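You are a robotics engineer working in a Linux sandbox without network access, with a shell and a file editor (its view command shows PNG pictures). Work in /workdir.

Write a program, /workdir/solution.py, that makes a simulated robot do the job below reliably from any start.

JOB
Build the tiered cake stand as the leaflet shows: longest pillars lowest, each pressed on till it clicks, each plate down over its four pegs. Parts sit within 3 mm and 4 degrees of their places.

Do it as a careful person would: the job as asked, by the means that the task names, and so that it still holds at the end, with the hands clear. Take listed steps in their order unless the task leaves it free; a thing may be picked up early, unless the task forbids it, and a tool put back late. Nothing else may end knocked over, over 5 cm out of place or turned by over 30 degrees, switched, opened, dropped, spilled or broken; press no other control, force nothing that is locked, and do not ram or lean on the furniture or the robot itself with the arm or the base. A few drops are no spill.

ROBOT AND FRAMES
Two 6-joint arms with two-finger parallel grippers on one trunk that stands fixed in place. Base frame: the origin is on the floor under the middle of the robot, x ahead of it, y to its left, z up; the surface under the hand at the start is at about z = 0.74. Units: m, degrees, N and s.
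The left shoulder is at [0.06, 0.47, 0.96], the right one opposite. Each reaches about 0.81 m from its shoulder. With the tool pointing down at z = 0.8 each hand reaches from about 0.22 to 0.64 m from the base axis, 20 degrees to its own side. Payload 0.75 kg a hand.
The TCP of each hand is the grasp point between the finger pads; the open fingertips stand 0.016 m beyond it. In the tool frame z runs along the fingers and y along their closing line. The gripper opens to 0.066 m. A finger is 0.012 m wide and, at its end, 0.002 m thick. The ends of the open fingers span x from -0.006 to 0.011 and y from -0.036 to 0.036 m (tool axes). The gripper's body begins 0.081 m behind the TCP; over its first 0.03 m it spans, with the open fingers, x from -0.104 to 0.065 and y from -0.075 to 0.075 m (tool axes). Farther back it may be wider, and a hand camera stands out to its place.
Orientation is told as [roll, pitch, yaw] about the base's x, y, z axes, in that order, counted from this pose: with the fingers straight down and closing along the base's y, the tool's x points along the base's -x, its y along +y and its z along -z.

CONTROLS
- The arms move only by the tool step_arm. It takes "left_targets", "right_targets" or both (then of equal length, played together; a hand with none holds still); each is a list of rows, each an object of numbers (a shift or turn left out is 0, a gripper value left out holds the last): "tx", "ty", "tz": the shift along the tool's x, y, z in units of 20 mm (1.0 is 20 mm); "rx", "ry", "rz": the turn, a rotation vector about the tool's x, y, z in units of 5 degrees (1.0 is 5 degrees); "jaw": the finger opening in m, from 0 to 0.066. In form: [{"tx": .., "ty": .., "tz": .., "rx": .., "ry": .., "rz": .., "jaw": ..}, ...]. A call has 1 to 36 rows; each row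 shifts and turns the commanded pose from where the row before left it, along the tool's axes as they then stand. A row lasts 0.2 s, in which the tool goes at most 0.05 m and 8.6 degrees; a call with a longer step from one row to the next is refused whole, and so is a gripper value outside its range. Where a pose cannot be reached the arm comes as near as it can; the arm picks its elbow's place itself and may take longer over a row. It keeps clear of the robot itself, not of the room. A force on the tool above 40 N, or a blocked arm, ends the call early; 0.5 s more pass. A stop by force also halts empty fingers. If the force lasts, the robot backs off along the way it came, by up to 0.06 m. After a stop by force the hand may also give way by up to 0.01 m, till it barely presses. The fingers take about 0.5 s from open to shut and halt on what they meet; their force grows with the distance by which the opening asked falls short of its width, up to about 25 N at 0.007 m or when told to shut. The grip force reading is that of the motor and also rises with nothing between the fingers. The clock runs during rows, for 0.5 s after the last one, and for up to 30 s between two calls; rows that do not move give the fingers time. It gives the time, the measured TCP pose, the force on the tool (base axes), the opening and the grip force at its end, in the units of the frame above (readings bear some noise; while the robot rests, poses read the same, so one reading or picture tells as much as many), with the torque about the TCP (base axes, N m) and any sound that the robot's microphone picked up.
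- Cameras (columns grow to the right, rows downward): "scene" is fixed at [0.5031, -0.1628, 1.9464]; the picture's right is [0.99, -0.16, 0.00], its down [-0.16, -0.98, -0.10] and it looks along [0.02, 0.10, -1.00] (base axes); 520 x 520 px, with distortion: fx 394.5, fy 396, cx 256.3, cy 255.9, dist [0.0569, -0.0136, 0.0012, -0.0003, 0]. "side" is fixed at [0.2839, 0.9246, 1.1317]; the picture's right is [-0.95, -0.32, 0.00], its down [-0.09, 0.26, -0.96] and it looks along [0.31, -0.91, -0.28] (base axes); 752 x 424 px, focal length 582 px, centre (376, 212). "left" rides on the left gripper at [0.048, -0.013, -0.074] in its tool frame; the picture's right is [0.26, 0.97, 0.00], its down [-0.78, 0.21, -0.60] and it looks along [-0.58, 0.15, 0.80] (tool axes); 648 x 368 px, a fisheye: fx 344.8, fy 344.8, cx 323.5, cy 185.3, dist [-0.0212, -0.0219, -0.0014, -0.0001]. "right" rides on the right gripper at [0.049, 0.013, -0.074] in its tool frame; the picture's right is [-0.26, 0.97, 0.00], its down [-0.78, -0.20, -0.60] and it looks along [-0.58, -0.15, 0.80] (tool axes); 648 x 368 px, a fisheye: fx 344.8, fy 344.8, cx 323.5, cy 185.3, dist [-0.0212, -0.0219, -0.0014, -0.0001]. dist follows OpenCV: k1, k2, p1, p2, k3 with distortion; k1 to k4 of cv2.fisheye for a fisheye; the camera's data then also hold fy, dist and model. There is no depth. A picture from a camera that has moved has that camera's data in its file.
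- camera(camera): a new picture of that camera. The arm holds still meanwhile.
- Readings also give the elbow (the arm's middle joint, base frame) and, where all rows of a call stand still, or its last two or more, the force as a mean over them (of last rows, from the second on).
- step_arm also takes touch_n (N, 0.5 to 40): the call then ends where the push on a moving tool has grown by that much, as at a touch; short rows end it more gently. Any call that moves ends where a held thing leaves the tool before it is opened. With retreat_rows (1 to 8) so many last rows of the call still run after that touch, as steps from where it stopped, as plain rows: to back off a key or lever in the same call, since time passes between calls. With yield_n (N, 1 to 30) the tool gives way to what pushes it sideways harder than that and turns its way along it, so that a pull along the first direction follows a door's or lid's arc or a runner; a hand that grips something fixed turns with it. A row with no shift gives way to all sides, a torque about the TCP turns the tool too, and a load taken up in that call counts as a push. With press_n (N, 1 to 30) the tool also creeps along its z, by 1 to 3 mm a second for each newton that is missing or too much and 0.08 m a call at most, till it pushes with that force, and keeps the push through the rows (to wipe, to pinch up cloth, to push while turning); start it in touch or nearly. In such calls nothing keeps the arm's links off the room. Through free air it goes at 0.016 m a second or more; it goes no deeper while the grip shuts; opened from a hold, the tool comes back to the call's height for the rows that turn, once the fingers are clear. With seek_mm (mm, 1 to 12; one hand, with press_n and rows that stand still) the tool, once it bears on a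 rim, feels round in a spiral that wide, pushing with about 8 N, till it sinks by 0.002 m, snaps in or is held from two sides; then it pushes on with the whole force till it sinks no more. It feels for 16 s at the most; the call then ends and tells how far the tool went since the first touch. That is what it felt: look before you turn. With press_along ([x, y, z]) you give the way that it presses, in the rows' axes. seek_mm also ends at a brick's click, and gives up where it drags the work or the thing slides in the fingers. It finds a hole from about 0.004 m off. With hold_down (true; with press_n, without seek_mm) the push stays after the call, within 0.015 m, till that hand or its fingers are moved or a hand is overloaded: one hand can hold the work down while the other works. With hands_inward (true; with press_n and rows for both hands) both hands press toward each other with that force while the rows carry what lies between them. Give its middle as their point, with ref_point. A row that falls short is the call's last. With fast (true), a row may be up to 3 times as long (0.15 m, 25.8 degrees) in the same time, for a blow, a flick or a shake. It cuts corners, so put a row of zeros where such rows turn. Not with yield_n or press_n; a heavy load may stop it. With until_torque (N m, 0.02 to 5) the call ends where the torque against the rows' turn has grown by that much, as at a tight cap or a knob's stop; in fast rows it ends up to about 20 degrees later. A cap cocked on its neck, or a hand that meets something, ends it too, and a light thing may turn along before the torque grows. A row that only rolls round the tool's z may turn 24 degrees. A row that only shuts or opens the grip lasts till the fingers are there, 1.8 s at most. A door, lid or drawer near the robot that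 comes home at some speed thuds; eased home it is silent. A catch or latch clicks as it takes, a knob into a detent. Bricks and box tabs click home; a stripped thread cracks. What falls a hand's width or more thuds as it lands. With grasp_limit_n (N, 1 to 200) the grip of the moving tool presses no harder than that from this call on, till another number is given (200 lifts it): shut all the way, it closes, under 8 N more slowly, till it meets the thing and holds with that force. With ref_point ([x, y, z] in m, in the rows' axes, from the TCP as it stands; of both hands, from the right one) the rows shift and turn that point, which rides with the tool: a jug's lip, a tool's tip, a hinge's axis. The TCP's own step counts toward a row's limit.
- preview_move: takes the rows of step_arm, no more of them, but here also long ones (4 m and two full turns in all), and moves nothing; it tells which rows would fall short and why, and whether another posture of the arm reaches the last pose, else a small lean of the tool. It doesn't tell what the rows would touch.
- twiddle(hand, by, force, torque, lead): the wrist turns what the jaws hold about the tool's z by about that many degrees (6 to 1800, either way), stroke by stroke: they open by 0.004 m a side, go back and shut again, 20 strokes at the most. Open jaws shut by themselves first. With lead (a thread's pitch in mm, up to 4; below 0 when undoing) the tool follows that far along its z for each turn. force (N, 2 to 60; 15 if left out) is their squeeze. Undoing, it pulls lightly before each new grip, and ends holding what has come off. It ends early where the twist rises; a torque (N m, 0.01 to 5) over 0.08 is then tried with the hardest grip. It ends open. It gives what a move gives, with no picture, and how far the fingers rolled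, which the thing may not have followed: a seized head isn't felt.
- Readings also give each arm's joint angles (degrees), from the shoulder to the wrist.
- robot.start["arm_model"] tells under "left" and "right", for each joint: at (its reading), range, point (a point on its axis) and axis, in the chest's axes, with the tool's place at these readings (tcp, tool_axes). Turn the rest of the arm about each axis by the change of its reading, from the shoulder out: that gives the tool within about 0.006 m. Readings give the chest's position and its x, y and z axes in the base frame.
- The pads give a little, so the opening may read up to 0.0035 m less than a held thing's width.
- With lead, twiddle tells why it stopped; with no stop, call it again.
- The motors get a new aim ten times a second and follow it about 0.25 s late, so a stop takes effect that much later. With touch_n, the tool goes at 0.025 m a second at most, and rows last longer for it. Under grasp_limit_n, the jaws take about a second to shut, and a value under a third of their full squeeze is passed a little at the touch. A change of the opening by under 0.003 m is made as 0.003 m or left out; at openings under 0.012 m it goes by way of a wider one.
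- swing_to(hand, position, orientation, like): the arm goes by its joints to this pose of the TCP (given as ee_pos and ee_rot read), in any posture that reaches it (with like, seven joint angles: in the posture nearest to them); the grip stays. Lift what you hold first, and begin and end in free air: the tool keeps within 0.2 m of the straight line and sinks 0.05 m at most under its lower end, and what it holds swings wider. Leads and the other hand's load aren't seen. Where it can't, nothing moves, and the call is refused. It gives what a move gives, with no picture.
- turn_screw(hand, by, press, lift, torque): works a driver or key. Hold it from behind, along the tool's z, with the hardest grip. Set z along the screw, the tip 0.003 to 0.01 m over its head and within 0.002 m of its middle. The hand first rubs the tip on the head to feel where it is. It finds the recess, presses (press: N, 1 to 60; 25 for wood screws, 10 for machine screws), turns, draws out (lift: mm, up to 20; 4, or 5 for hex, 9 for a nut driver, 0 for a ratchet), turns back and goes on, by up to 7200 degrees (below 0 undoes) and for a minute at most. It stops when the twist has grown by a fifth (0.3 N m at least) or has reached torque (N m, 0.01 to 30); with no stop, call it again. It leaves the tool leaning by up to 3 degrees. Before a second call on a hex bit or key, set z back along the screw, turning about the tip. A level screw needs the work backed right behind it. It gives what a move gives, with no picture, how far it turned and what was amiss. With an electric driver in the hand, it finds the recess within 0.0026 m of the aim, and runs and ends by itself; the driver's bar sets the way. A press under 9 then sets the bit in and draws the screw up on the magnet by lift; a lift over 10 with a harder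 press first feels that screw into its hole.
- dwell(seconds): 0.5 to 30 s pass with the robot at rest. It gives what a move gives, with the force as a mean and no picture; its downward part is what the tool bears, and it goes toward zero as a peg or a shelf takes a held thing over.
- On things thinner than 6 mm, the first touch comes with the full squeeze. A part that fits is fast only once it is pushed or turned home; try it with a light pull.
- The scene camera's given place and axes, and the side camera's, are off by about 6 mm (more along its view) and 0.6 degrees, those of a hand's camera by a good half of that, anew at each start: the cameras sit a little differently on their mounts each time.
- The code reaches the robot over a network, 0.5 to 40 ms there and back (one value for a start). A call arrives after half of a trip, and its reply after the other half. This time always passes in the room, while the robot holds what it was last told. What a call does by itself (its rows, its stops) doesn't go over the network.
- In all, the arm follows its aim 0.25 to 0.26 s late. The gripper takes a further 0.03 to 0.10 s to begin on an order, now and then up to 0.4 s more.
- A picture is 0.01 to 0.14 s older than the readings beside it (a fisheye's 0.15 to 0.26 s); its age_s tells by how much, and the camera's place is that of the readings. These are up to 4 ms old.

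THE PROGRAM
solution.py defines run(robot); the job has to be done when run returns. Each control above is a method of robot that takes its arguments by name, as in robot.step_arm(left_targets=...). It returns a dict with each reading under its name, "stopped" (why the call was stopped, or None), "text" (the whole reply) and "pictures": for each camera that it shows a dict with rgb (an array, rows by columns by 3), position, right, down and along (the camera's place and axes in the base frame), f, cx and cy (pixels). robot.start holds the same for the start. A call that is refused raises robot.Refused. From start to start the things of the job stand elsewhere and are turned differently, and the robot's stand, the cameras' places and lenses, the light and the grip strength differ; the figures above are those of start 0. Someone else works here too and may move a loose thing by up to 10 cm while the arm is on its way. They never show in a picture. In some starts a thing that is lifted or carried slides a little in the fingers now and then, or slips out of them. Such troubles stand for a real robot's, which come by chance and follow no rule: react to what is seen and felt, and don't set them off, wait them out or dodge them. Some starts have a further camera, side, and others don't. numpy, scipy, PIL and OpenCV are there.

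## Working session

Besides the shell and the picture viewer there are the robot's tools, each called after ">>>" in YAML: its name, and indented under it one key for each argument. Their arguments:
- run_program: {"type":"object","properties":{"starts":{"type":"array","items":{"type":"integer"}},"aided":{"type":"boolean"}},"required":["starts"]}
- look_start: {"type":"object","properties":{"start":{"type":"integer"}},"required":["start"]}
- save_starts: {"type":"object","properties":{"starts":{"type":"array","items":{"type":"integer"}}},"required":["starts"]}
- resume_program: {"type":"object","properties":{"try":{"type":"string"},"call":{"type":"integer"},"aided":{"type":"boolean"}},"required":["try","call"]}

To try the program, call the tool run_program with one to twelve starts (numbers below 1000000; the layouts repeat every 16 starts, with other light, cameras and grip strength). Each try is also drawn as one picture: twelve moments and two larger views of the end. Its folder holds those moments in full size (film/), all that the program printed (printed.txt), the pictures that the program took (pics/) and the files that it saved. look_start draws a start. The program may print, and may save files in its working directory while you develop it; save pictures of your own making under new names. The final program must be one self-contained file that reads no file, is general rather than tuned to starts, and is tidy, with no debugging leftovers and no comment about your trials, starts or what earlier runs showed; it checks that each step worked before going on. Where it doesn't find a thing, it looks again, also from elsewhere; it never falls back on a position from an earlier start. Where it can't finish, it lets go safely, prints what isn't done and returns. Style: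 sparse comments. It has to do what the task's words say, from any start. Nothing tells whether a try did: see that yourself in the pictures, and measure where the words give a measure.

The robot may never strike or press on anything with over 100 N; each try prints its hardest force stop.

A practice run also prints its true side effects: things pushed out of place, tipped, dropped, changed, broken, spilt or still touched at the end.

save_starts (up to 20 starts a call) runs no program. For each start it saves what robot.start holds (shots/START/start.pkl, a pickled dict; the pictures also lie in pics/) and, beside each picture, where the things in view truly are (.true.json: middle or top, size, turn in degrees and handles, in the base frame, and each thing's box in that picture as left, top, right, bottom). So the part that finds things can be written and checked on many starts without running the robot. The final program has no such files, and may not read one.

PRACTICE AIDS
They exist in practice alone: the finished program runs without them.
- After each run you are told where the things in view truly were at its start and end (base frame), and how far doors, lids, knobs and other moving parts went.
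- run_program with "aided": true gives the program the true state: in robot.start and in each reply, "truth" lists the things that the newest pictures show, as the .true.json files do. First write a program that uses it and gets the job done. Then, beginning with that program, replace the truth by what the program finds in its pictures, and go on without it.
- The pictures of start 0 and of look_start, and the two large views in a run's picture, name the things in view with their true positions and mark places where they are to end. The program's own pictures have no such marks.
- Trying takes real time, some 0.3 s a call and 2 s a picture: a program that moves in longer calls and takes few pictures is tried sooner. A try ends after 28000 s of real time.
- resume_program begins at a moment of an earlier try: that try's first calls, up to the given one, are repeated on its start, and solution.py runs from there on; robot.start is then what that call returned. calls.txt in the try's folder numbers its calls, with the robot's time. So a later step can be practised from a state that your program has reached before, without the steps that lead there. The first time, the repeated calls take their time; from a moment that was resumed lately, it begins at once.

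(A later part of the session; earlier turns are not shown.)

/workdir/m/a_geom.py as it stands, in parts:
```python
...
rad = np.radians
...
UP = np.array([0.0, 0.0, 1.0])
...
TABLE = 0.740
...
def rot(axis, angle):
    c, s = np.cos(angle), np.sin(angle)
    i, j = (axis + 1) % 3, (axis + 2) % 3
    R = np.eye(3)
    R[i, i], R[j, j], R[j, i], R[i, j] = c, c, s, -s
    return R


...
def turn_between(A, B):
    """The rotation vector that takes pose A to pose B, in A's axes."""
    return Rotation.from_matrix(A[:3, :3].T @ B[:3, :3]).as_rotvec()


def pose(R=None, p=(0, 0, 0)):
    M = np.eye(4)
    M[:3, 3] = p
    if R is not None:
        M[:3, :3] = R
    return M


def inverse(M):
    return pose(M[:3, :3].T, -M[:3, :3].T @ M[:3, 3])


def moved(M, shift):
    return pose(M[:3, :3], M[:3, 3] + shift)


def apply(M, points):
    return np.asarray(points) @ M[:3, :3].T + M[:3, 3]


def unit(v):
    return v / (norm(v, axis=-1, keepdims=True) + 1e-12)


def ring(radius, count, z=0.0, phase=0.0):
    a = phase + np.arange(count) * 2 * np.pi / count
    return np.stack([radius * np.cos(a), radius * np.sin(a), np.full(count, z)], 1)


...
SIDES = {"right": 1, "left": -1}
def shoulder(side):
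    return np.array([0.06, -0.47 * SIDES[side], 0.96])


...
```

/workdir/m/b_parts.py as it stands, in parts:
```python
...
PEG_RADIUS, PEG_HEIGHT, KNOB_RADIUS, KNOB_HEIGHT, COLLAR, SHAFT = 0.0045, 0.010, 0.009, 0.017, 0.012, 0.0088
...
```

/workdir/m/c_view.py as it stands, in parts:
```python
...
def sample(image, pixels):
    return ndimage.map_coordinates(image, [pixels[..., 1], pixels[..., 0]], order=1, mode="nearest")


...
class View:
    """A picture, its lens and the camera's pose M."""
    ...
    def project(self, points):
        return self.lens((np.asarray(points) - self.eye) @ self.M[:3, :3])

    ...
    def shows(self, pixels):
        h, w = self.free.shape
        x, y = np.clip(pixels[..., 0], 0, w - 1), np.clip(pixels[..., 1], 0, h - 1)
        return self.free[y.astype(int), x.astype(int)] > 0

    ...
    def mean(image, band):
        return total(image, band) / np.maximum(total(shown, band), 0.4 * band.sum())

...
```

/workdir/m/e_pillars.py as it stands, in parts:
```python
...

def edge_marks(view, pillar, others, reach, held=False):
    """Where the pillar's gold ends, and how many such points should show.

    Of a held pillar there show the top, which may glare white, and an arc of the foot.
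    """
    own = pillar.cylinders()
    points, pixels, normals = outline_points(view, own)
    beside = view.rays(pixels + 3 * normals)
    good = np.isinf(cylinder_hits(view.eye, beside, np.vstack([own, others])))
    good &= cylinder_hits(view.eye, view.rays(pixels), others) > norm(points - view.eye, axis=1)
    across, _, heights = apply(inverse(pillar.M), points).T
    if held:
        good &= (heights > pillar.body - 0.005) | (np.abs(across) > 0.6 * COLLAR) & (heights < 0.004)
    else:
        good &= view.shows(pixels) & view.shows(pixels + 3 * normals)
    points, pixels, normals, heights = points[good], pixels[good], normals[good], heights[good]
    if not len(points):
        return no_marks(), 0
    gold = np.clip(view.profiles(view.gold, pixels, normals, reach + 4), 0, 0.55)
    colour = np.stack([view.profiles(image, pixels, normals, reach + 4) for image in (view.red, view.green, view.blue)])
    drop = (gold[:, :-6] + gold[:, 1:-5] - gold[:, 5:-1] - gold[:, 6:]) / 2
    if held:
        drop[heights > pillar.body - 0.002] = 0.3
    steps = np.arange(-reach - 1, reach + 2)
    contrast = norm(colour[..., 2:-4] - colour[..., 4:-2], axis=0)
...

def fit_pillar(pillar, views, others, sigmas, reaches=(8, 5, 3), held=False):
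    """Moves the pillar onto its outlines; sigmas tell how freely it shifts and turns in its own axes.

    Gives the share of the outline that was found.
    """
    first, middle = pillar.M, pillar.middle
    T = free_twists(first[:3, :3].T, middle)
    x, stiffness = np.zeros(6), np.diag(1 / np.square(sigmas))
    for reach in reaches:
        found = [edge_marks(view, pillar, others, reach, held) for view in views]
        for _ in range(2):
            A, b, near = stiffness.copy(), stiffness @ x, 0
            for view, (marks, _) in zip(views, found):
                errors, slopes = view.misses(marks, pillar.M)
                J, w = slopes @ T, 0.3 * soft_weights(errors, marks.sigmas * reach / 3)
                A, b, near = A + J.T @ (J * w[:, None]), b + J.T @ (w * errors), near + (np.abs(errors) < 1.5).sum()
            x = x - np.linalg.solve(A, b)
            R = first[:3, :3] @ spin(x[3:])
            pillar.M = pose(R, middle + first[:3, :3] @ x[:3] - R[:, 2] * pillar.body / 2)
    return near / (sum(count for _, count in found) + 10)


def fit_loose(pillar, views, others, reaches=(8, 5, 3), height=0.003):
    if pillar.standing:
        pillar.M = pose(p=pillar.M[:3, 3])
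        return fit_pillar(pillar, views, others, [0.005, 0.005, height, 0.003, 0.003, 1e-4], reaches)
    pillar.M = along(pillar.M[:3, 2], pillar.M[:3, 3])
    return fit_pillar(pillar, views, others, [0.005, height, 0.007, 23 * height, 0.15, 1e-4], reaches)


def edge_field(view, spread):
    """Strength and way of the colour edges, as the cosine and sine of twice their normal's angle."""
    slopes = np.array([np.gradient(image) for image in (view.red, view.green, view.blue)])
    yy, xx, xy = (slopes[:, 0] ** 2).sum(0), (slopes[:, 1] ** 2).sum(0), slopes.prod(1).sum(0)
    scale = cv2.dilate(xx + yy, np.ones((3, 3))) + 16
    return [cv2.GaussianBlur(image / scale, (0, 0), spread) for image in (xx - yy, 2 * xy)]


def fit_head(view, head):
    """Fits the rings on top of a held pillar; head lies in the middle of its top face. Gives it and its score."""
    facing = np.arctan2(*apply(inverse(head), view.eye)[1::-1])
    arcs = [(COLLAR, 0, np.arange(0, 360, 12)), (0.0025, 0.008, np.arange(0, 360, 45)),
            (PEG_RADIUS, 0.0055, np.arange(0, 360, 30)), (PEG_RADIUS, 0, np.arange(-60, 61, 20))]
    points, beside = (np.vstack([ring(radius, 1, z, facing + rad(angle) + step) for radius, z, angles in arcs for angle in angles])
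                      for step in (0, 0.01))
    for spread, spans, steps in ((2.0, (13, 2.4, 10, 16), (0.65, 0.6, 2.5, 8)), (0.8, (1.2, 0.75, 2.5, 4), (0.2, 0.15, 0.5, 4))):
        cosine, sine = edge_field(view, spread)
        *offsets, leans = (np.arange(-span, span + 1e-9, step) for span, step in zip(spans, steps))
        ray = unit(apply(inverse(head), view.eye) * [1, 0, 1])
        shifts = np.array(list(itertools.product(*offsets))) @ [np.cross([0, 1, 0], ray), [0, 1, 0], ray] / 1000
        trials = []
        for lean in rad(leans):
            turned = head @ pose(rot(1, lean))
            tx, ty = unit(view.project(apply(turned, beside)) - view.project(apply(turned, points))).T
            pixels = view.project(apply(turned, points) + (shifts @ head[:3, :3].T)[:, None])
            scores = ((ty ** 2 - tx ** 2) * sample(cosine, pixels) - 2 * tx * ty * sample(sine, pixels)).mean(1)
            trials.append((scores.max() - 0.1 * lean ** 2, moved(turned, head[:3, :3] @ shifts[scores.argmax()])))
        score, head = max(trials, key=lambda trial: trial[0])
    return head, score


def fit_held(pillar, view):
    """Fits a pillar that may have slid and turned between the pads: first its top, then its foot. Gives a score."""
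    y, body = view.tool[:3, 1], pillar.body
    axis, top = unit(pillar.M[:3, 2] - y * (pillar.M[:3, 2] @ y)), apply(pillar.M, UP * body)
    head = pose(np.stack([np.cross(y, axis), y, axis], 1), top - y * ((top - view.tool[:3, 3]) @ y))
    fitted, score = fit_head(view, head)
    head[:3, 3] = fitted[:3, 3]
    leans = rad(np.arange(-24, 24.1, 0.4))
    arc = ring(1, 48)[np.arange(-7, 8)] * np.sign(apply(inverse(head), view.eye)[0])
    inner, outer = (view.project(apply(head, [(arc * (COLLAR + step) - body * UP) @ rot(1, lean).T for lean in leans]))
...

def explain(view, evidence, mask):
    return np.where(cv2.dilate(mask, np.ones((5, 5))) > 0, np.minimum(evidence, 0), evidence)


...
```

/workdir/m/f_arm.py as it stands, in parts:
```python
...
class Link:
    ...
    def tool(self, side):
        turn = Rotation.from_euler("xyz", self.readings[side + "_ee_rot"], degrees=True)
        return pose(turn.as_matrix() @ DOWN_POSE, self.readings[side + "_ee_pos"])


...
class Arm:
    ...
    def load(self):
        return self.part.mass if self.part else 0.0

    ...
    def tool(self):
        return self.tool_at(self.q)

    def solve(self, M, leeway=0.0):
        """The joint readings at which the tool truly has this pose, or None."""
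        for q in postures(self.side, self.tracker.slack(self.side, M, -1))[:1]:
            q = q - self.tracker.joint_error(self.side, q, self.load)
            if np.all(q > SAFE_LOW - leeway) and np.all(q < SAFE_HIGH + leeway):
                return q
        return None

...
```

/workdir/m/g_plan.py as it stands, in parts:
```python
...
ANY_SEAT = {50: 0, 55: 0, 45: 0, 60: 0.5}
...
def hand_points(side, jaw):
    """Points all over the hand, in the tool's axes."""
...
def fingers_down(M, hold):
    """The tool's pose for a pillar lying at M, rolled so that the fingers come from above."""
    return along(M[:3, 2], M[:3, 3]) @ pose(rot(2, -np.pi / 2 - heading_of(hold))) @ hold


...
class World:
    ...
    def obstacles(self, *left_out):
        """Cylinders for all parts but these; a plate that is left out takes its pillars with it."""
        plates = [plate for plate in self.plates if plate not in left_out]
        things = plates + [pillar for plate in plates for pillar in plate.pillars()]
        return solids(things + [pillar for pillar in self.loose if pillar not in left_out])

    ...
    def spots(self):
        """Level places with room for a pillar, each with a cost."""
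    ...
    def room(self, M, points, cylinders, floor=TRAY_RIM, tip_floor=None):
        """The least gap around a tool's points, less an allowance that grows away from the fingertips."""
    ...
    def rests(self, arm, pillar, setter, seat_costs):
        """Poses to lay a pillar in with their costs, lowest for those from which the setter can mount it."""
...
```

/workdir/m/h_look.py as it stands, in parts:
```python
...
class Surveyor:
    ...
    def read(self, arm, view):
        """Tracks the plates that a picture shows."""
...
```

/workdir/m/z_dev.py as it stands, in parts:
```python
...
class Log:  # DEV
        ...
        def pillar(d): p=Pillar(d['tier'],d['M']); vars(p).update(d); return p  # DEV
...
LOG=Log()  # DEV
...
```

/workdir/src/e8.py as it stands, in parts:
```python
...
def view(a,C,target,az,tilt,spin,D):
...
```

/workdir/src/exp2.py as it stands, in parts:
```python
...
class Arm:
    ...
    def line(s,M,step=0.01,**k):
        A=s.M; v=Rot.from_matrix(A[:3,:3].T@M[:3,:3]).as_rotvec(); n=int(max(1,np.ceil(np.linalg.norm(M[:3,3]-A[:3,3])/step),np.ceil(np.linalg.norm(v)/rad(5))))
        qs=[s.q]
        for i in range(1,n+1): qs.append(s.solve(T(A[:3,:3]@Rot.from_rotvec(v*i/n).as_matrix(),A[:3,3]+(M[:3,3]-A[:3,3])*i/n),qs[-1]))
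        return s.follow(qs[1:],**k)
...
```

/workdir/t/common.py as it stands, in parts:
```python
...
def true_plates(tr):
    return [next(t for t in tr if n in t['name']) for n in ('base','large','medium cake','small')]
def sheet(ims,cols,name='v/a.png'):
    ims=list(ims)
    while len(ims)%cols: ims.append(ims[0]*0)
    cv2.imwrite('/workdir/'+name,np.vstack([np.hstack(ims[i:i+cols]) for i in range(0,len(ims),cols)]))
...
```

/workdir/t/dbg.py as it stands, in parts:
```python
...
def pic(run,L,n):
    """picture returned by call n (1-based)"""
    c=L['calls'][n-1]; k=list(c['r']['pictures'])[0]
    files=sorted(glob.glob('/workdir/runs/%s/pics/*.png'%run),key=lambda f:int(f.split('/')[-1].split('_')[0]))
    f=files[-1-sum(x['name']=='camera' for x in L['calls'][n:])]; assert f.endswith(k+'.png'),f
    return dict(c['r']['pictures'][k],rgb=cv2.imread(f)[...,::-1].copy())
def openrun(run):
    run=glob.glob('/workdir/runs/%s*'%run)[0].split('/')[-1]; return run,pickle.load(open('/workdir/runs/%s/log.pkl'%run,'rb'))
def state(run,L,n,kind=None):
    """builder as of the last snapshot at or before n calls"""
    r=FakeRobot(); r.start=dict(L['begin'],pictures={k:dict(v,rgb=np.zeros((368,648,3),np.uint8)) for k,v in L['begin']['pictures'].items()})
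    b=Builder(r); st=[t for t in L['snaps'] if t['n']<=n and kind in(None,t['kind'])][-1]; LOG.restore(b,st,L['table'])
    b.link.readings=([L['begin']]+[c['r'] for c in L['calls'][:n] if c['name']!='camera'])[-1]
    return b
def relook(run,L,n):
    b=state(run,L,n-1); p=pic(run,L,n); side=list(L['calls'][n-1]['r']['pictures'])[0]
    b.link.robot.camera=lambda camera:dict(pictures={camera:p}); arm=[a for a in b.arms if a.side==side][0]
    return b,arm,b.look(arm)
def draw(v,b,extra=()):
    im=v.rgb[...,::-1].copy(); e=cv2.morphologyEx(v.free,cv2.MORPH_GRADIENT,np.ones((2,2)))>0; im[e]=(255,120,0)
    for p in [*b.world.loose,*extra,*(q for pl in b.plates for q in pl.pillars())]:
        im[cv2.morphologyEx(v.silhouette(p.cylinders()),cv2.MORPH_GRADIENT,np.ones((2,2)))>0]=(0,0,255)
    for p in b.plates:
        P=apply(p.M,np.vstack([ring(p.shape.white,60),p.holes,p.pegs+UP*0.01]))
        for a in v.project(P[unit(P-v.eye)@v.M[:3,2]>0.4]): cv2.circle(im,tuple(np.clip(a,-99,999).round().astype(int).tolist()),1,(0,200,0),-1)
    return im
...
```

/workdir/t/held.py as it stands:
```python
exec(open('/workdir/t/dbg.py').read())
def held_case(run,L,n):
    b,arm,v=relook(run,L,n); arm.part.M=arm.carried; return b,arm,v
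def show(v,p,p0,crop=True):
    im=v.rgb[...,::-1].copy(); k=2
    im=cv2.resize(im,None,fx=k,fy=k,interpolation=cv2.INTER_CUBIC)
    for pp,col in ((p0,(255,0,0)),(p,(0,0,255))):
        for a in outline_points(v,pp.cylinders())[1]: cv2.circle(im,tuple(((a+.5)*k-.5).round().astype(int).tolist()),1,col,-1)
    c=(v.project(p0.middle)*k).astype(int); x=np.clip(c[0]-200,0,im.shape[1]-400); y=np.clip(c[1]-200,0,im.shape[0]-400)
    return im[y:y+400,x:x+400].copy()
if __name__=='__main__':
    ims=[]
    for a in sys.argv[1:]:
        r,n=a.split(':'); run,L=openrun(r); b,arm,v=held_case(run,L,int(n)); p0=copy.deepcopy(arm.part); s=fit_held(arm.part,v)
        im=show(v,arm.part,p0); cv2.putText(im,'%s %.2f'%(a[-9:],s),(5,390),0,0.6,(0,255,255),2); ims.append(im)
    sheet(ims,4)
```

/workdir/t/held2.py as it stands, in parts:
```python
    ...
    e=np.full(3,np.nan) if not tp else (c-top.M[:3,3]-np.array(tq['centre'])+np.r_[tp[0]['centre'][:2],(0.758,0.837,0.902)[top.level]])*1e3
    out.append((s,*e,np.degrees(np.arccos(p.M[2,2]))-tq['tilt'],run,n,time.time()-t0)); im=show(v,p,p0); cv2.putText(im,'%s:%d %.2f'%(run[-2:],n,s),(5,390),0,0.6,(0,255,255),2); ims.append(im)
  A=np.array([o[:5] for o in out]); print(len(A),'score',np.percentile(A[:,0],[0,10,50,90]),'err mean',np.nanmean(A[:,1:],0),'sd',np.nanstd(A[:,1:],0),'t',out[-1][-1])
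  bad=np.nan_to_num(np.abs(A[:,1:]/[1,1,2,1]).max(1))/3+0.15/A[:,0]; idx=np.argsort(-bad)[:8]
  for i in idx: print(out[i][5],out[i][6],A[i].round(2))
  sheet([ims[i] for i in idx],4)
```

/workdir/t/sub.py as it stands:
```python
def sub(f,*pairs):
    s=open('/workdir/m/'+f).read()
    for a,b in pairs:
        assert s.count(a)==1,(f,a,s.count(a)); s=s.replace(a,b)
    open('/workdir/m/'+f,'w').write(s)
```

View /workdir/v/a.png

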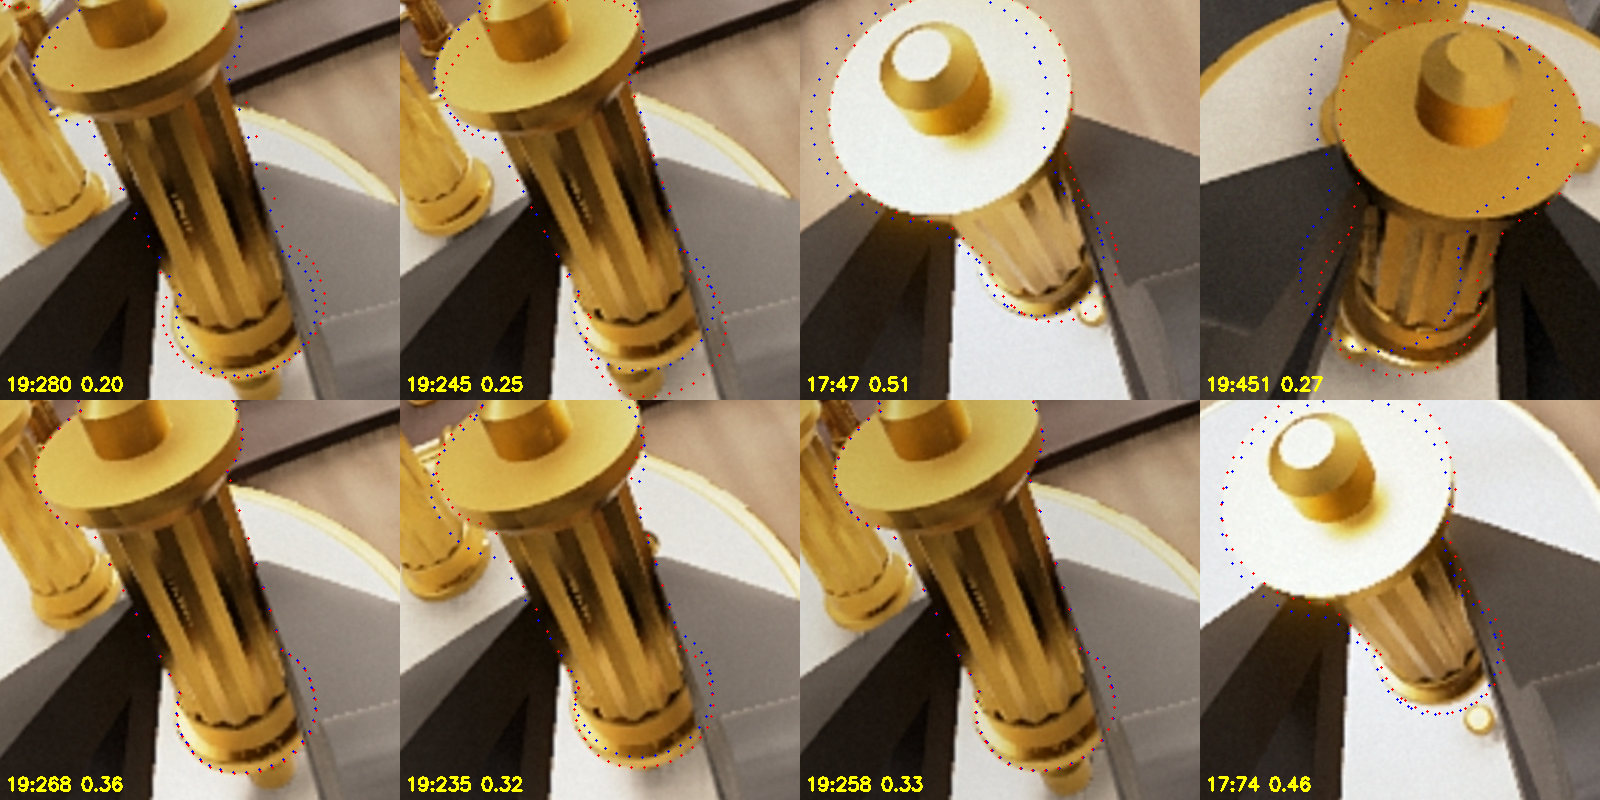

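```bash
cd /workdir; python3 - <<'E'
exec(open('t/sub.py').read())
s=open('m/e_pillars.py').read()
a=s.index('def edge_field'); b=s.index('def explain')
s=s[:a]+'''def edge_field(view, spread):
    """Strength and way of the colour edges, as the cosine and sine of twice their normal's angle."""
    slopes = np.array([np.gradient(image) for image in (view.red, view.green, view.blue)])
    yy, xx, xy = (slopes[:, 0] ** 2).sum(0), (slopes[:, 1] ** 2).sum(0), slopes.prod(1).sum(0)
    scale = cv2.dilate(xx + yy, np.ones((3, 3))) + 16
    return [np.pad(cv2.GaussianBlur(image / scale, (0, 0), spread)[1:-1, 1:-1], 1) for image in (xx - yy, 2 * xy)]


def arc_points(view, M, arcs, step=0.0):
    """Points on arcs (radius, height, half angle, count) round M's z, centred on the side facing the camera."""
    facing = np.arctan2(*apply(inverse(M), view.eye)[1::-1]) + step
    return apply(M, np.vstack([ring(radius, 1, z, facing + angle) for radius, z, half, count in arcs
                               for angle in rad(np.linspace(-half, half, count))]))


def arc_scores(view, field, M, arcs, shifts):
    """How well arcs lie along edges under each shift."""
    points = arc_points(view, M, arcs)
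    tx, ty = unit(view.project(arc_points(view, M, arcs, 0.01)) - view.project(points)).T
    pixels = view.project(points + shifts[:, None])
    return ((ty ** 2 - tx ** 2) * sample(field[0], pixels) - 2 * tx * ty * sample(field[1], pixels)).mean(1)


def lattice(spans, steps):
    return np.array(list(itertools.product(*(np.arange(-span, span + 1e-9, step) for span, step in zip(spans, steps)))))


def fit_held(pillar, view):
    """Fits a pillar that may have slid and turned between the pads: first its top, then its foot. Gives a score."""
    y, body = view.tool[:3, 1], pillar.body
    axis, top = unit(pillar.M[:3, 2] - y * (pillar.M[:3, 2] @ y)), apply(pillar.M, UP * body)
    head = first = pose(np.stack([np.cross(y, axis), y, axis], 1), top - y * ((top - view.tool[:3, 3]) @ y))
    ray = unit(np.cross(np.cross(y, view.eye - top), y))
    rings = [(COLLAR, 0, 174, 30), (0.0025, 0.008, 158, 8), (PEG_RADIUS, 0.0055, 165, 12), (PEG_RADIUS, 0, 60, 9)]
    for spread, spans, steps, leans in ((2.0, (13, 2.4, 10), (0.65, 0.6, 2.5), (0, -8, 8, -16, 16)),
                                        (0.8, (1.2, 0.75, 2.5), (0.2, 0.15, 0.5), (0, -4, 4))):
        field, shifts = edge_field(view, spread), lattice(spans, steps) @ [np.cross(y, ray), y, ray] / 1000
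        poses = [head @ pose(rot(1, lean)) for lean in rad(leans)]
        scores = np.array([arc_scores(view, field, M, rings, shifts) for M in poses])
        lean, shift = np.unravel_index(scores.argmax(), scores.shape)
        head, score = moved(poses[lean], shifts[shift]), scores.max()

    turns = rad(lattice((2.4, 20), (0.3, 0.25)))
    turned = Rotation.from_rotvec(np.pad(turns, ((0, 0), (0, 1))) @ first[:3, :3].T)
    foot = pose(first[:3, :3], head[:3, 3] - body * axis)
    shifts = body * (axis - turned.apply(axis))
    inner, outer = (np.clip(sample(view.gold, view.project(arc_points(view, foot, [(radius, 0, 60, 15)]) + shifts[:, None])), 0, 0.5)
                    for radius in (COLLAR - 0.001, COLLAR + 0.001))
    scores = arc_scores(view, field, foot, [(COLLAR, 0, 75, 21), (COLLAR, 0.003, 60, 9)], shifts) + (inner - 1.5 * outer).mean(1)
    likely = np.exp(-(turns[:, 0] / rad(2)) ** 2) + np.exp(-((turns[:, 1] - turn_between(first, head)[1]) / rad(12)) ** 2)
    best = np.argmax(scores + 0.15 * likely)
    pillar.M = pose(turned[best].as_matrix() @ foot[:3, :3], foot[:3, 3] + shifts[best])
    pillar.notes = [np.degrees(turns[best]).round(1), scores[best].round(2)]  # DEV
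    return score


'''+s[b:]
open('m/e_pillars.py','w').write(s)
sub('e_pillars.py',
('''def edge_marks(view, pillar, others, reach, held=False):
    """Where the pillar's gold ends, and how many such points should show.

    Of a held pillar there show the top, which may glare white, and an arc of the foot.
    """''','''def edge_marks(view, pillar, others, reach):
    """Where the pillar's gold ends, and how many such points should show."""'''),
('''    across, _, heights = apply(inverse(pillar.M), points).T
    if held:
        good &= (heights > pillar.body - 0.005) | (np.abs(across) > 0.6 * COLLAR) & (heights < 0.004)
    else:
        good &= view.shows(pixels) & view.shows(pixels + 3 * normals)
    points, pixels, normals, heights = points[good], pixels[good], normals[good], heights[good]
''','''    good &= view.shows(pixels) & view.shows(pixels + 3 * normals)
    points, pixels, normals = points[good], pixels[good], normals[good]
'''),
('''    if held:
        drop[heights > pillar.body - 0.002] = 0.3
''',''),
('reaches=(8, 5, 3), held=False)','reaches)'),('others, reach, held) for','others, reach) for'))
E
sed -i "s/print(out\[i\]\[5\],out\[i\]\[6\],A\[i\].round(2))/print(out[i][5],out[i][6],A[i].round(2),out[i][7])/; s/run,n,time.time()-t0))/run,n,p.notes,time.time()-t0))/" t/held2.py; python3 t/held2.py 019 015
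```

```text
55 score [0.268 0.387 0.484 0.527] err mean [-0.428  0.02  -0.353 -0.094] sd [1.058 1.014 1.174 0.617] t 0.20592498779296875
019_start19 245 [ 0.27 -2.9   2.56 -3.32  0.56] [array([-1.5,  0.5]), np.float64(0.46)]
019_start19 451 [ 0.28  2.56 -0.35 -0.36 -2.59] [array([ 0.3, -2.2]), np.float64(0.31)]
019_start19 235 [ 0.35 -2.51  2.57 -1.55 -0.35] [array([-1.5, -5.2]), np.float64(0.71)]
019_start19 268 [ 0.39 -2.64  2.49 -1.66 -0.33] [array([-0.9, -0.8]), np.float64(0.55)]
019_start19 280 [ 0.36 -2.49  0.78 -0.97 -0.83] [array([-1.2, -2.2]), np.float64(0.53)]
019_start19 258 [ 0.38 -1.99  1.93 -0.91  0.37] [array([-0.9, -0.2]), np.float64(0.54)]
015_start25 462 [ 0.4  -1.16 -1.98 -2.02 -0.28] [array([-0.6, -1.5]), np.float64(0.66)]
019_start17 47 [ 0.49  0.43 -2.1   0.94  0.56] [array([-2.4,  0. ]), np.float64(0.61)]
```

View /workdir/v/a.png

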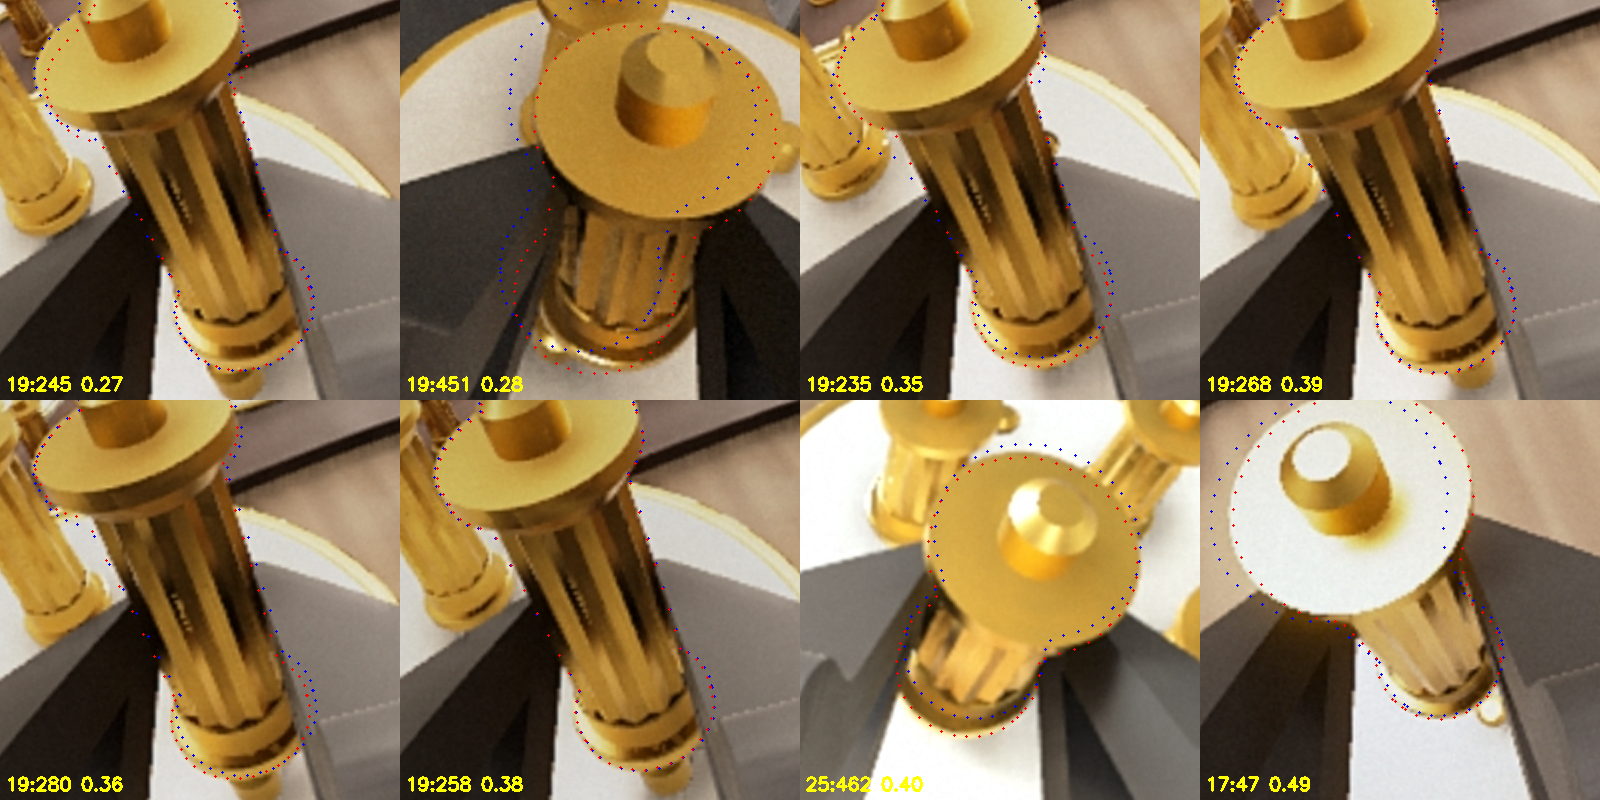

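```bash
cd /workdir; sed -i 's/lattice((2.4, 20), (0.3, 0.25))/lattice((6, 20), (0.3, 0.25))/; s/np.exp(-(turns\[:, 0\] \/ rad(2)) \*\* 2)/np.exp(-(turns[:, 0] \/ rad(3)) ** 2)/' m/e_pillars.py; python3 t/held2.py 019 015 | head -3;  awk '/STEP 34/,/STEP 107/' runs/019_start18/log.txt | grep -v "track\|view\|found" | cut -c1-100; python3 - <<'E'
exec(open('t/dbg.py').read())
run,L=openrun('019_start19')
for n in (212,214,222): b,arm,v=relook(run,L,n)
print('\n'.join(LOG.lines)); 
for r,n in (('019_start16',127),('019_start18',158)):
    run,L=openrun(r); b=state(run,L,n); arm=b.arms[0]; w=b.world; print(arm.hold.round(3), len(w.spots()))
    R=w.rests(arm,arm.part,arm,ANY_SEAT); print(len(R),[(round(c,1),r[:3,3].round(2)) for c,r in R[:3]]); M=fingers_down(R[0][1],arm.hold) if R else None
    if R: print(arm.solve(M), w.room(M,hand_points('right',0.044),w.obstacles(),tip_floor=M[2,3]-0.03))
E
```

```text
55 score [0.268 0.387 0.484 0.527] err mean [-0.472  0.041 -0.352  0.014] sd [0.99  1.02  1.175 0.538] t 0.25710630416870117
019_start19 245 [ 0.27 -2.9   2.56 -3.32  0.56] [array([-1.5,  0.5]), np.float64(0.46)]
019_start19 235 [ 0.35 -2.51  2.57 -1.55 -0.35] [array([-1.5, -5.2]), np.float64(0.71)]
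STEP 34 clock 69.6 cpu 12
drag right [-0.035 -0.015  0.   ] cost 1.3
    miss 39 [ 0.1 -2.5  1.5] 0.7
    miss 40 [0.9 0.2 1.9] 0.7
    miss 41 [2.  1.8 2.2] 0.7
    miss 45 [ 0.5 -1.8 -3.1] 0.5
    miss 46 [-0.3 -0.9 -3.1] 0.4
    miss 50 [2.2 1.1 3.2] 0.3
TROUBLE 50 something is in the way of the right hand
STEP 50 clock 104.8 cpu 12
missing [0, 0, 0] site [ 0.519 -0.01   0.757] [-0.07 -0.03  0.  ]
STEP 67 clock 143.7 cpu 19
drag right [-0.035 -0.015  0.   ] cost 1.3
    miss 71 [1.8 1.6 4. ] 0.7
    miss 73 [-0.5  0.1 -1.1] 0.4
    miss 74 [-1.4 -0.8  0.4] 0.3
    miss 74 [-1.4 -0.8  0.4] 0.3
    miss 75 [-0.8  0.4  1.1] 0.2
    miss 75 [-0.8  0.4  1.1] 0.2
  closed 0.0095
    miss 77 [ 1.4  0.2 -0. ] 1.1
    miss 78 [ 0.7 -0.3  0.1] 1.6
    miss 79 [-0.1 -1.   0. ] 1.7
STEP 84 clock 174.6 cpu 20
drag right [-0.039 -0.009 -0.   ] cost 1.3
    miss 88 [ 0.1  1.6 -2.2] 0.2
    miss 92 [ 1.5 -1.1  0.9] 0.2
    miss 93 [ 1.7 -0.4  1.7] 0.5
    miss 94 [0.6 0.  0.9] 0.1
    miss 95 [-1.4 -1.3 -2. ] 0.6
    miss 96 [-0.5 -0.2 -1.3] 0.3
  closed 0.0095
    miss 98 [-1.2  1.7  0.3] 1.3
    miss 99 [-2.3  2.5  0.3] 1.4
    miss 100 [-3.5  3.2  0.6] 1.2
STEP 107 clock 208.1 cpu 21
  track 1 True (1, (23), 26, (1), 1, (30.9)) doubt 0.8 slack [-0.5 -0.  -0.9]
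  track 1 True (3, (38), 38, (0), 1, (0.6)) doubt 0.8 slack [-0.5 -0.  -0.8]
  track 2 True (1, (29), 30, (1), 1, (20.8)) doubt 0.7 slack [-0.6  0.2 -0.9]
  track 3 True (1, (32), 32, (0), 1, (10.1)) doubt 0.7 slack [-0.2  0.  -0.6]
[[ 0.645  0.003  0.764 -0.005]
 [ 0.005 -1.     0.    -0.001]
 [ 0.764  0.004 -0.645  0.044]
 [ 0.     0.     0.     1.   ]] 220
0 []
[[ 0.705  0.014  0.709 -0.005]
 [ 0.019 -1.     0.     0.001]
 [ 0.709  0.014 -0.706  0.043]
 [ 0.     0.     0.     1.   ]] 209
60 [(np.float64(15.9), array([0.64, 0.1 , 0.75])), (np.float64(15.9), array([0.64, 0.08, 0.75])), (np.float64(15.9), array([0.66, 0.07, 0.75]))]
None -0.1066782649903911
```

```bash
cd /workdir; cat > t/map.py <<'E'
exec(open('/workdir/t/dbg.py').read())
def topmap(run,L,b,extra=()):
    n=[i+1 for i,c in enumerate(L['calls']) if c['name']=='camera' and 'scene' in c['r']['pictures']][0]
    sc=View(pic(run,L,n)); sc.M=moved(sc.M,b.scene_shift); k=700
    X,Y=np.meshgrid(np.arange(0.95,0.1,-1/k),np.arange(0.75,-0.75,-1/k),indexing='ij'); px=sc.project(np.dstack([X,Y,X*0+TABLE])).astype(np.float32)
    im=cv2.remap(sc.rgb[...,::-1].copy(),px[...,0],px[...,1],1); P=lambda p:(int((0.75-p[1])*k),int((0.95-p[0])*k))
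    for c,s in b.world.spots(): cv2.circle(im,P(s),2,(0,255,0) if c==0 else (255,0,0),-1)
    for p in b.world.loose: cv2.line(im,P(p.M[:3,3]),P(apply(p.M,UP*p.body)),(0,0,255),3)
    for p in b.plates: cv2.circle(im,P(p.M[:3,3]),int(p.shape.radius*k),(0,0,255),1)
    for s in SIDES:
        for r in (0.3,0.62): cv2.circle(im,P(shoulder(s)),int(r*k),(255,255,0),1)
    return im
if __name__=='__main__':
    ims=[]
    for a in sys.argv[1:]:
        r,n=a.split(':'); run,L=openrun(r); ims.append(topmap(run,L,state(run,L,int(n))))
    sheet(ims,1)
E
python3 t/map.py 019_start16:127 019_start18:158
```

```text
(no output)
```

View /workdir/v/a.png

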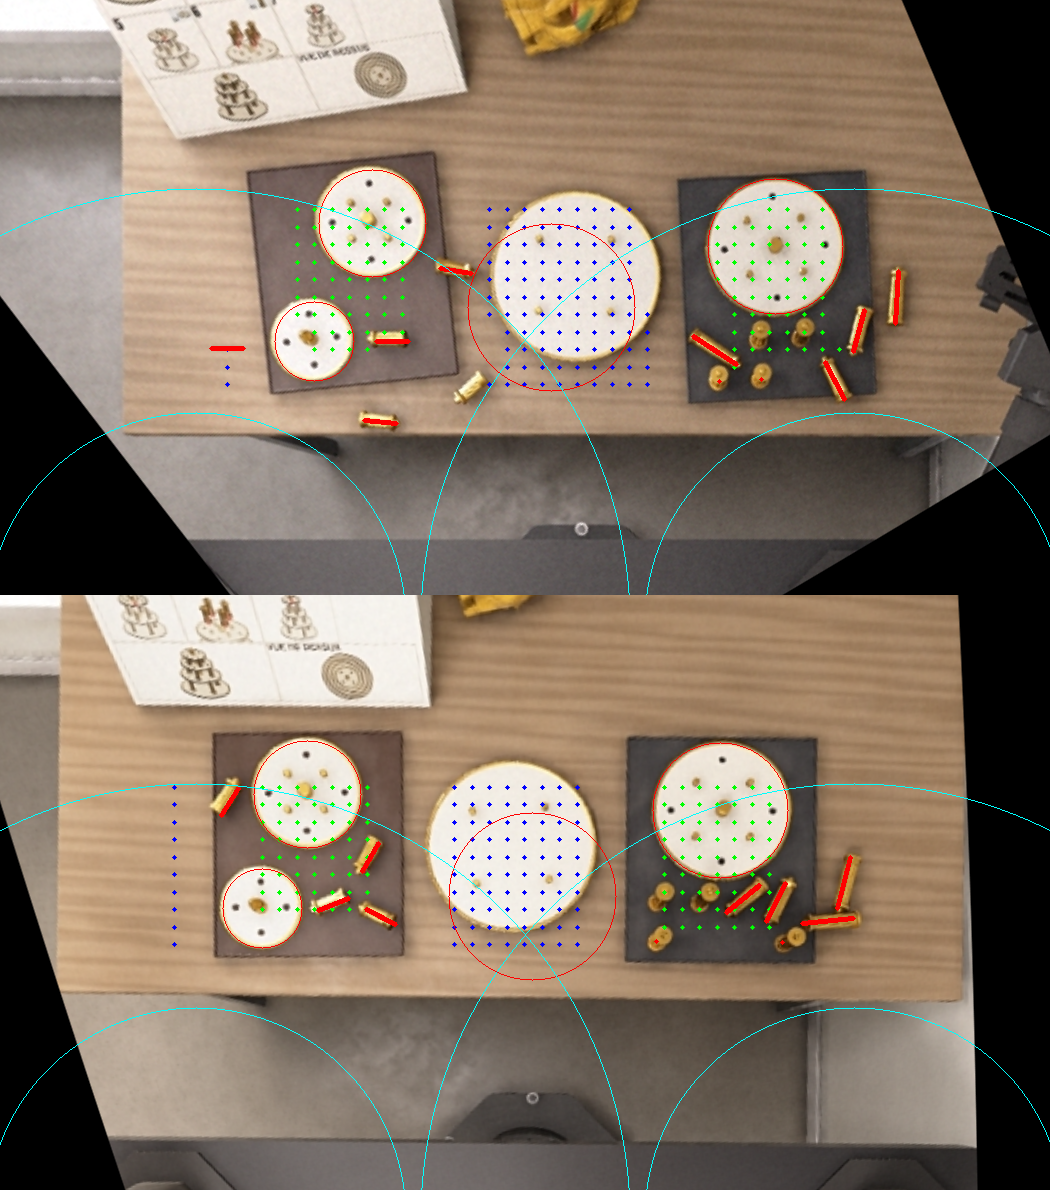

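```bash
cd /workdir; python3 - <<'E'
exec(open('t/dbg.py').read())
ims=[]
for s in range(16,32):
    mounts,sc,views,tr=load(s); TP=true_plates(tr); ys=[t['centre'][1] for t in TP]; k=190
    X,Y=np.meshgrid(np.arange(0.8,0.2,-1/k),np.arange(0.95,-0.95,-1/k),indexing='ij'); px=sc.project(np.dstack([X,Y,X*0+TABLE])).astype(np.float32)
    im=cv2.remap(sc.rgb[...,::-1].copy(),px[...,0],px[...,1],1)
    for y in (min(ys)-0.30,max(ys)+0.24): cv2.line(im,(int((0.95-y)*k),0),(int((0.95-y)*k),200),(0,0,255),1)
    ims.append(im)
A=np.vstack([np.hstack(ims[i:i+4]) for i in range(0,16,4)])
B=[]
for r,n in (('019_start19',214),('019_start19',451)):
    run,L=openrun(r); b,arm,v=relook(run,L,n); B.append(draw(v,b))
B=np.hstack(B); B=np.pad(B,((0,0),(0,A.shape[1]-B.shape[1]),(0,0))); cv2.imwrite('v/a.png',np.vstack([A,B]))
E
```

```text
(no output)
```

View /workdir/v/a.png

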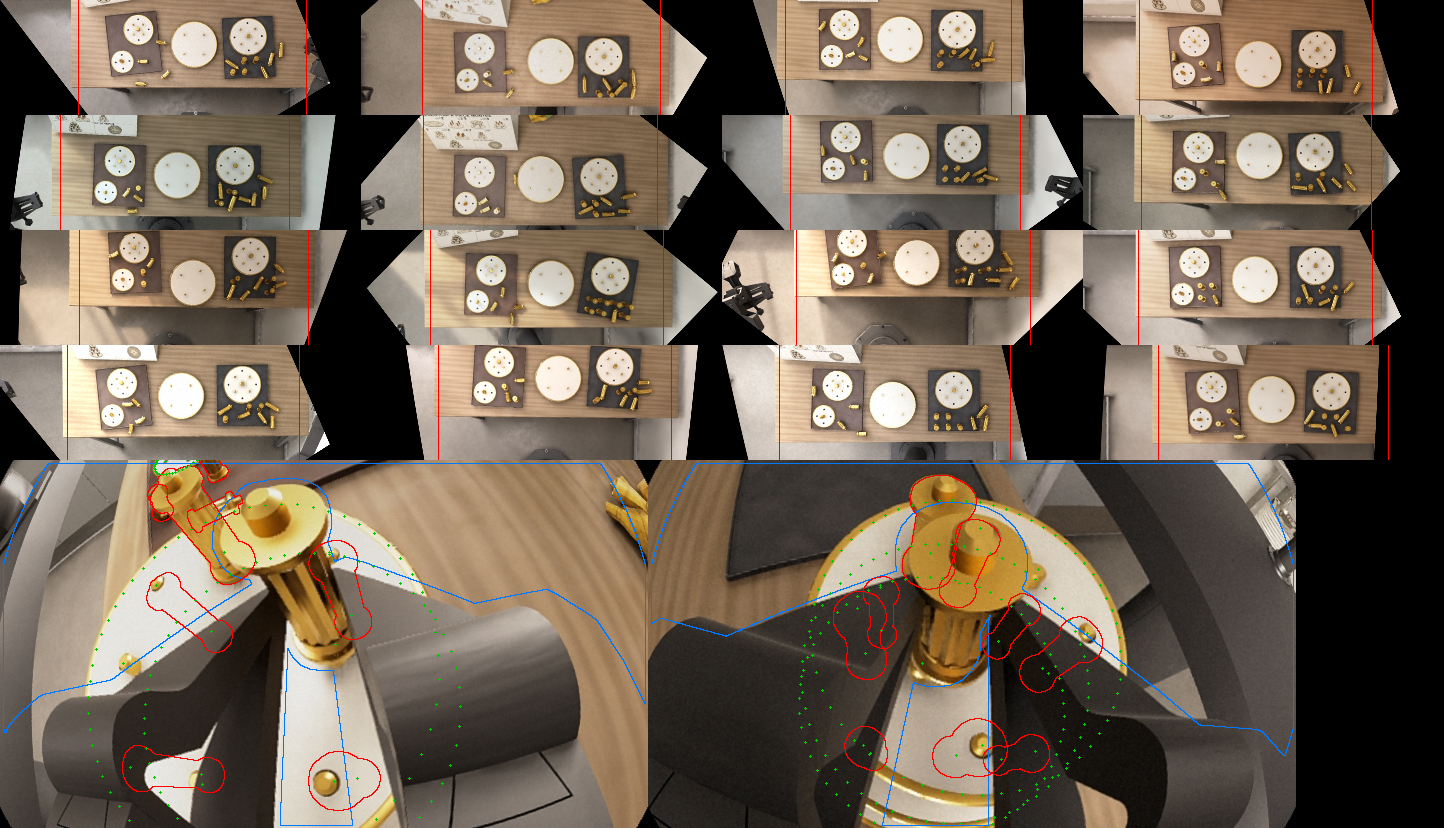

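```bash
cd /workdir; cat > t/trace.py <<'E'
exec(open('/workdir/t/dbg.py').read())
run,L=openrun(sys.argv[1]); i=list(SIDES).index(sys.argv[2]); lv=int(sys.argv[3])
np.set_printoptions(precision=1,formatter={'float':lambda x:'%4.1f'%x})
for t in L['snaps']:
    if t['kind']=='look' and int(sys.argv[4])<=t['n']<=int(sys.argv[5]):
        x=t['x']; a=x[24*i:24*i+24]; p=x[48+6*lv:54+6*lv]; s=np.sqrt(np.diag(t['P']))[48+6*lv:54+6*lv]
        print(t['n']+1,'off',np.degrees(a[:6]),'sag',np.degrees(a[7:11])*10,'mount',a[12:15]*1e3,np.degrees(a[15:18]),'plate',p[:3]*1e3,np.degrees(p[3:]),'sd %.1f %.1f'%(s[0]*1e3,np.degrees(s[5])))
E
python3 t/trace.py 019_start19 right 1 110 226;  awk '/STEP 169/,/STEP 194/' runs/019_start19/log.txt | grep "track\|held\|view"| cut -c1-110
```

```text
119 off [ 0.6  0.2  0.0 -0.9 -3.5  0.9] sag [-0.3 -0.2  3.4  0.4] mount [ 3.6  0.6 -0.2] [-0.1 -0.1 -0.2] plate [556.0 -272.4 752.9] [ 0.1 -0.1  0.5] sd 0.8 0.1
128 off [ 0.6  0.4  0.0 -0.8 -3.5  0.8] sag [-0.4 -0.4  2.8 -0.2] mount [ 3.3  0.6 -0.7] [-0.1 -0.0 -0.2] plate [555.9 -272.4 752.8] [ 0.1 -0.1  0.5] sd 0.8 0.1
130 off [ 0.6  0.4 -0.0 -0.8 -3.5  0.8] sag [-0.4 -0.3  2.6 -0.3] mount [ 3.4  0.7 -0.6] [-0.1 -0.0 -0.2] plate [556.0 -272.3 752.8] [ 0.1 -0.1  0.5] sd 0.8 0.1
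142 off [ 0.6  0.4 -0.0 -0.8 -3.5  0.8] sag [-0.4 -0.3  2.6 -0.3] mount [ 3.4  0.7 -0.6] [-0.1 -0.0 -0.2] plate [556.0 -272.3 752.8] [ 0.1 -0.1  0.5] sd 0.8 0.1
144 off [ 0.6  0.4  0.0 -0.8 -3.4  0.8] sag [-0.4 -0.5  3.0 -0.5] mount [ 3.5  0.6 -0.6] [-0.1 -0.1 -0.2] plate [555.9 -272.4 752.9] [ 0.1 -0.1  0.5] sd 0.7 0.1
169 off [ 0.6  0.4  0.1 -0.8 -3.4  0.9] sag [-0.4 -0.5  3.2 -0.7] mount [ 3.5  0.5 -0.7] [-0.1 -0.1 -0.2] plate [473.7 32.2 837.0] [-0.0 -0.1 27.0] sd 1.5 1.5
171 off [ 0.6  0.4  0.1 -0.8 -3.4  0.9] sag [-0.4 -0.5  3.2 -0.7] mount [ 3.5  0.6 -0.7] [-0.1 -0.1 -0.2] plate [473.4 32.2 837.0] [-0.0  0.0 27.5] sd 1.0 0.5
181 off [ 0.6  0.4  0.1 -0.8 -3.4  0.9] sag [-0.4 -0.5  3.2 -0.7] mount [ 3.5  0.6 -0.7] [-0.1 -0.1 -0.2] plate [473.4 32.2 837.0] [-0.0  0.0 27.5] sd 1.0 0.5
183 off [ 0.6  0.3  0.1 -0.8 -3.4  0.9] sag [-0.3 -0.8  4.0 -0.2] mount [ 3.6  0.4 -0.5] [-0.1 -0.1 -0.2] plate [473.4 32.2 837.0] [-0.0  0.0 27.5] sd 1.0 0.5
186 off [ 0.6  0.2  0.2 -0.8 -3.4  0.9] sag [-0.3 -0.9  3.8 -0.4] mount [ 3.6  0.5 -0.7] [-0.1 -0.1 -0.2] plate [473.8 32.2 836.8] [ 0.0 -0.0 27.1] sd 0.7 0.3
196 off [ 0.6  0.2  0.2 -0.8 -3.4  0.9] sag [-0.3 -0.9  3.7 -0.3] mount [ 3.6  0.4 -0.6] [-0.1 -0.1 -0.2] plate [473.6 31.8 836.9] [-0.0 -0.0 27.2] sd 0.9 0.5
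212 off [ 0.6  0.2  0.2 -0.8 -3.4  0.9] sag [-0.3 -0.9  3.7 -0.3] mount [ 3.6  0.4 -0.6] [-0.1 -0.1 -0.2] plate [473.6 31.8 836.9] [-0.0 -0.0 27.2] sd 0.9 0.5
214 off [ 0.6  0.1  0.3 -0.9 -3.5  0.9] sag [-0.1 -0.8  3.3 -0.4] mount [ 3.6  0.3 -0.6] [-0.1 -0.1 -0.2] plate [474.7 31.6 837.2] [ 0.1 -0.1 28.1] sd 0.6 0.3
222 off [ 0.6  0.1  0.3 -0.9 -3.5  0.9] sag [-0.1 -0.9  3.5 -0.2] mount [ 3.6  0.2 -0.5] [-0.1 -0.1 -0.2] plate [475.3 31.1 837.4] [ 0.2 -0.1 28.5] sd 0.9 0.5
  track 181 True (2, (77), 78, (7), 7, (15.0)) doubt 0.6 slack [0.5 0.3 0.3]
  track 181 True (3, (85), 90, (3), 4, (2.1)) doubt 0.5 slack [0.4 0.2 0.6]
  held 181 share 0.59 angle 49.7 [(0.4), (0.4)] foot [-1.1  2.   0.6]
  track 183 True (1, (44), 50, (5), 5, (2.2)) doubt 0.5 slack [-0.1  0.   0.3]
 view right gain 7.1 of 16 [  50.   15.  100.  -34.   29. -134.]
  track 186 True (1, (29), 29, (1), 1, (1.6)) doubt 0.5 slack [ 0.1  0.3 -0.1]
  track 186 True (2, (68), 70, (7), 7, (10.9)) doubt 0.5 slack [ 0.   0.4 -0.2]
  track 186 True (3, (85), 89, (3), 4, (2.0)) doubt 0.4 slack [ 0.   0.2 -0.1]
  held 186 share 0.62 angle 49.8 [(0.4), (0.4)] foot [ 0.2 -0.2  0.5]
```

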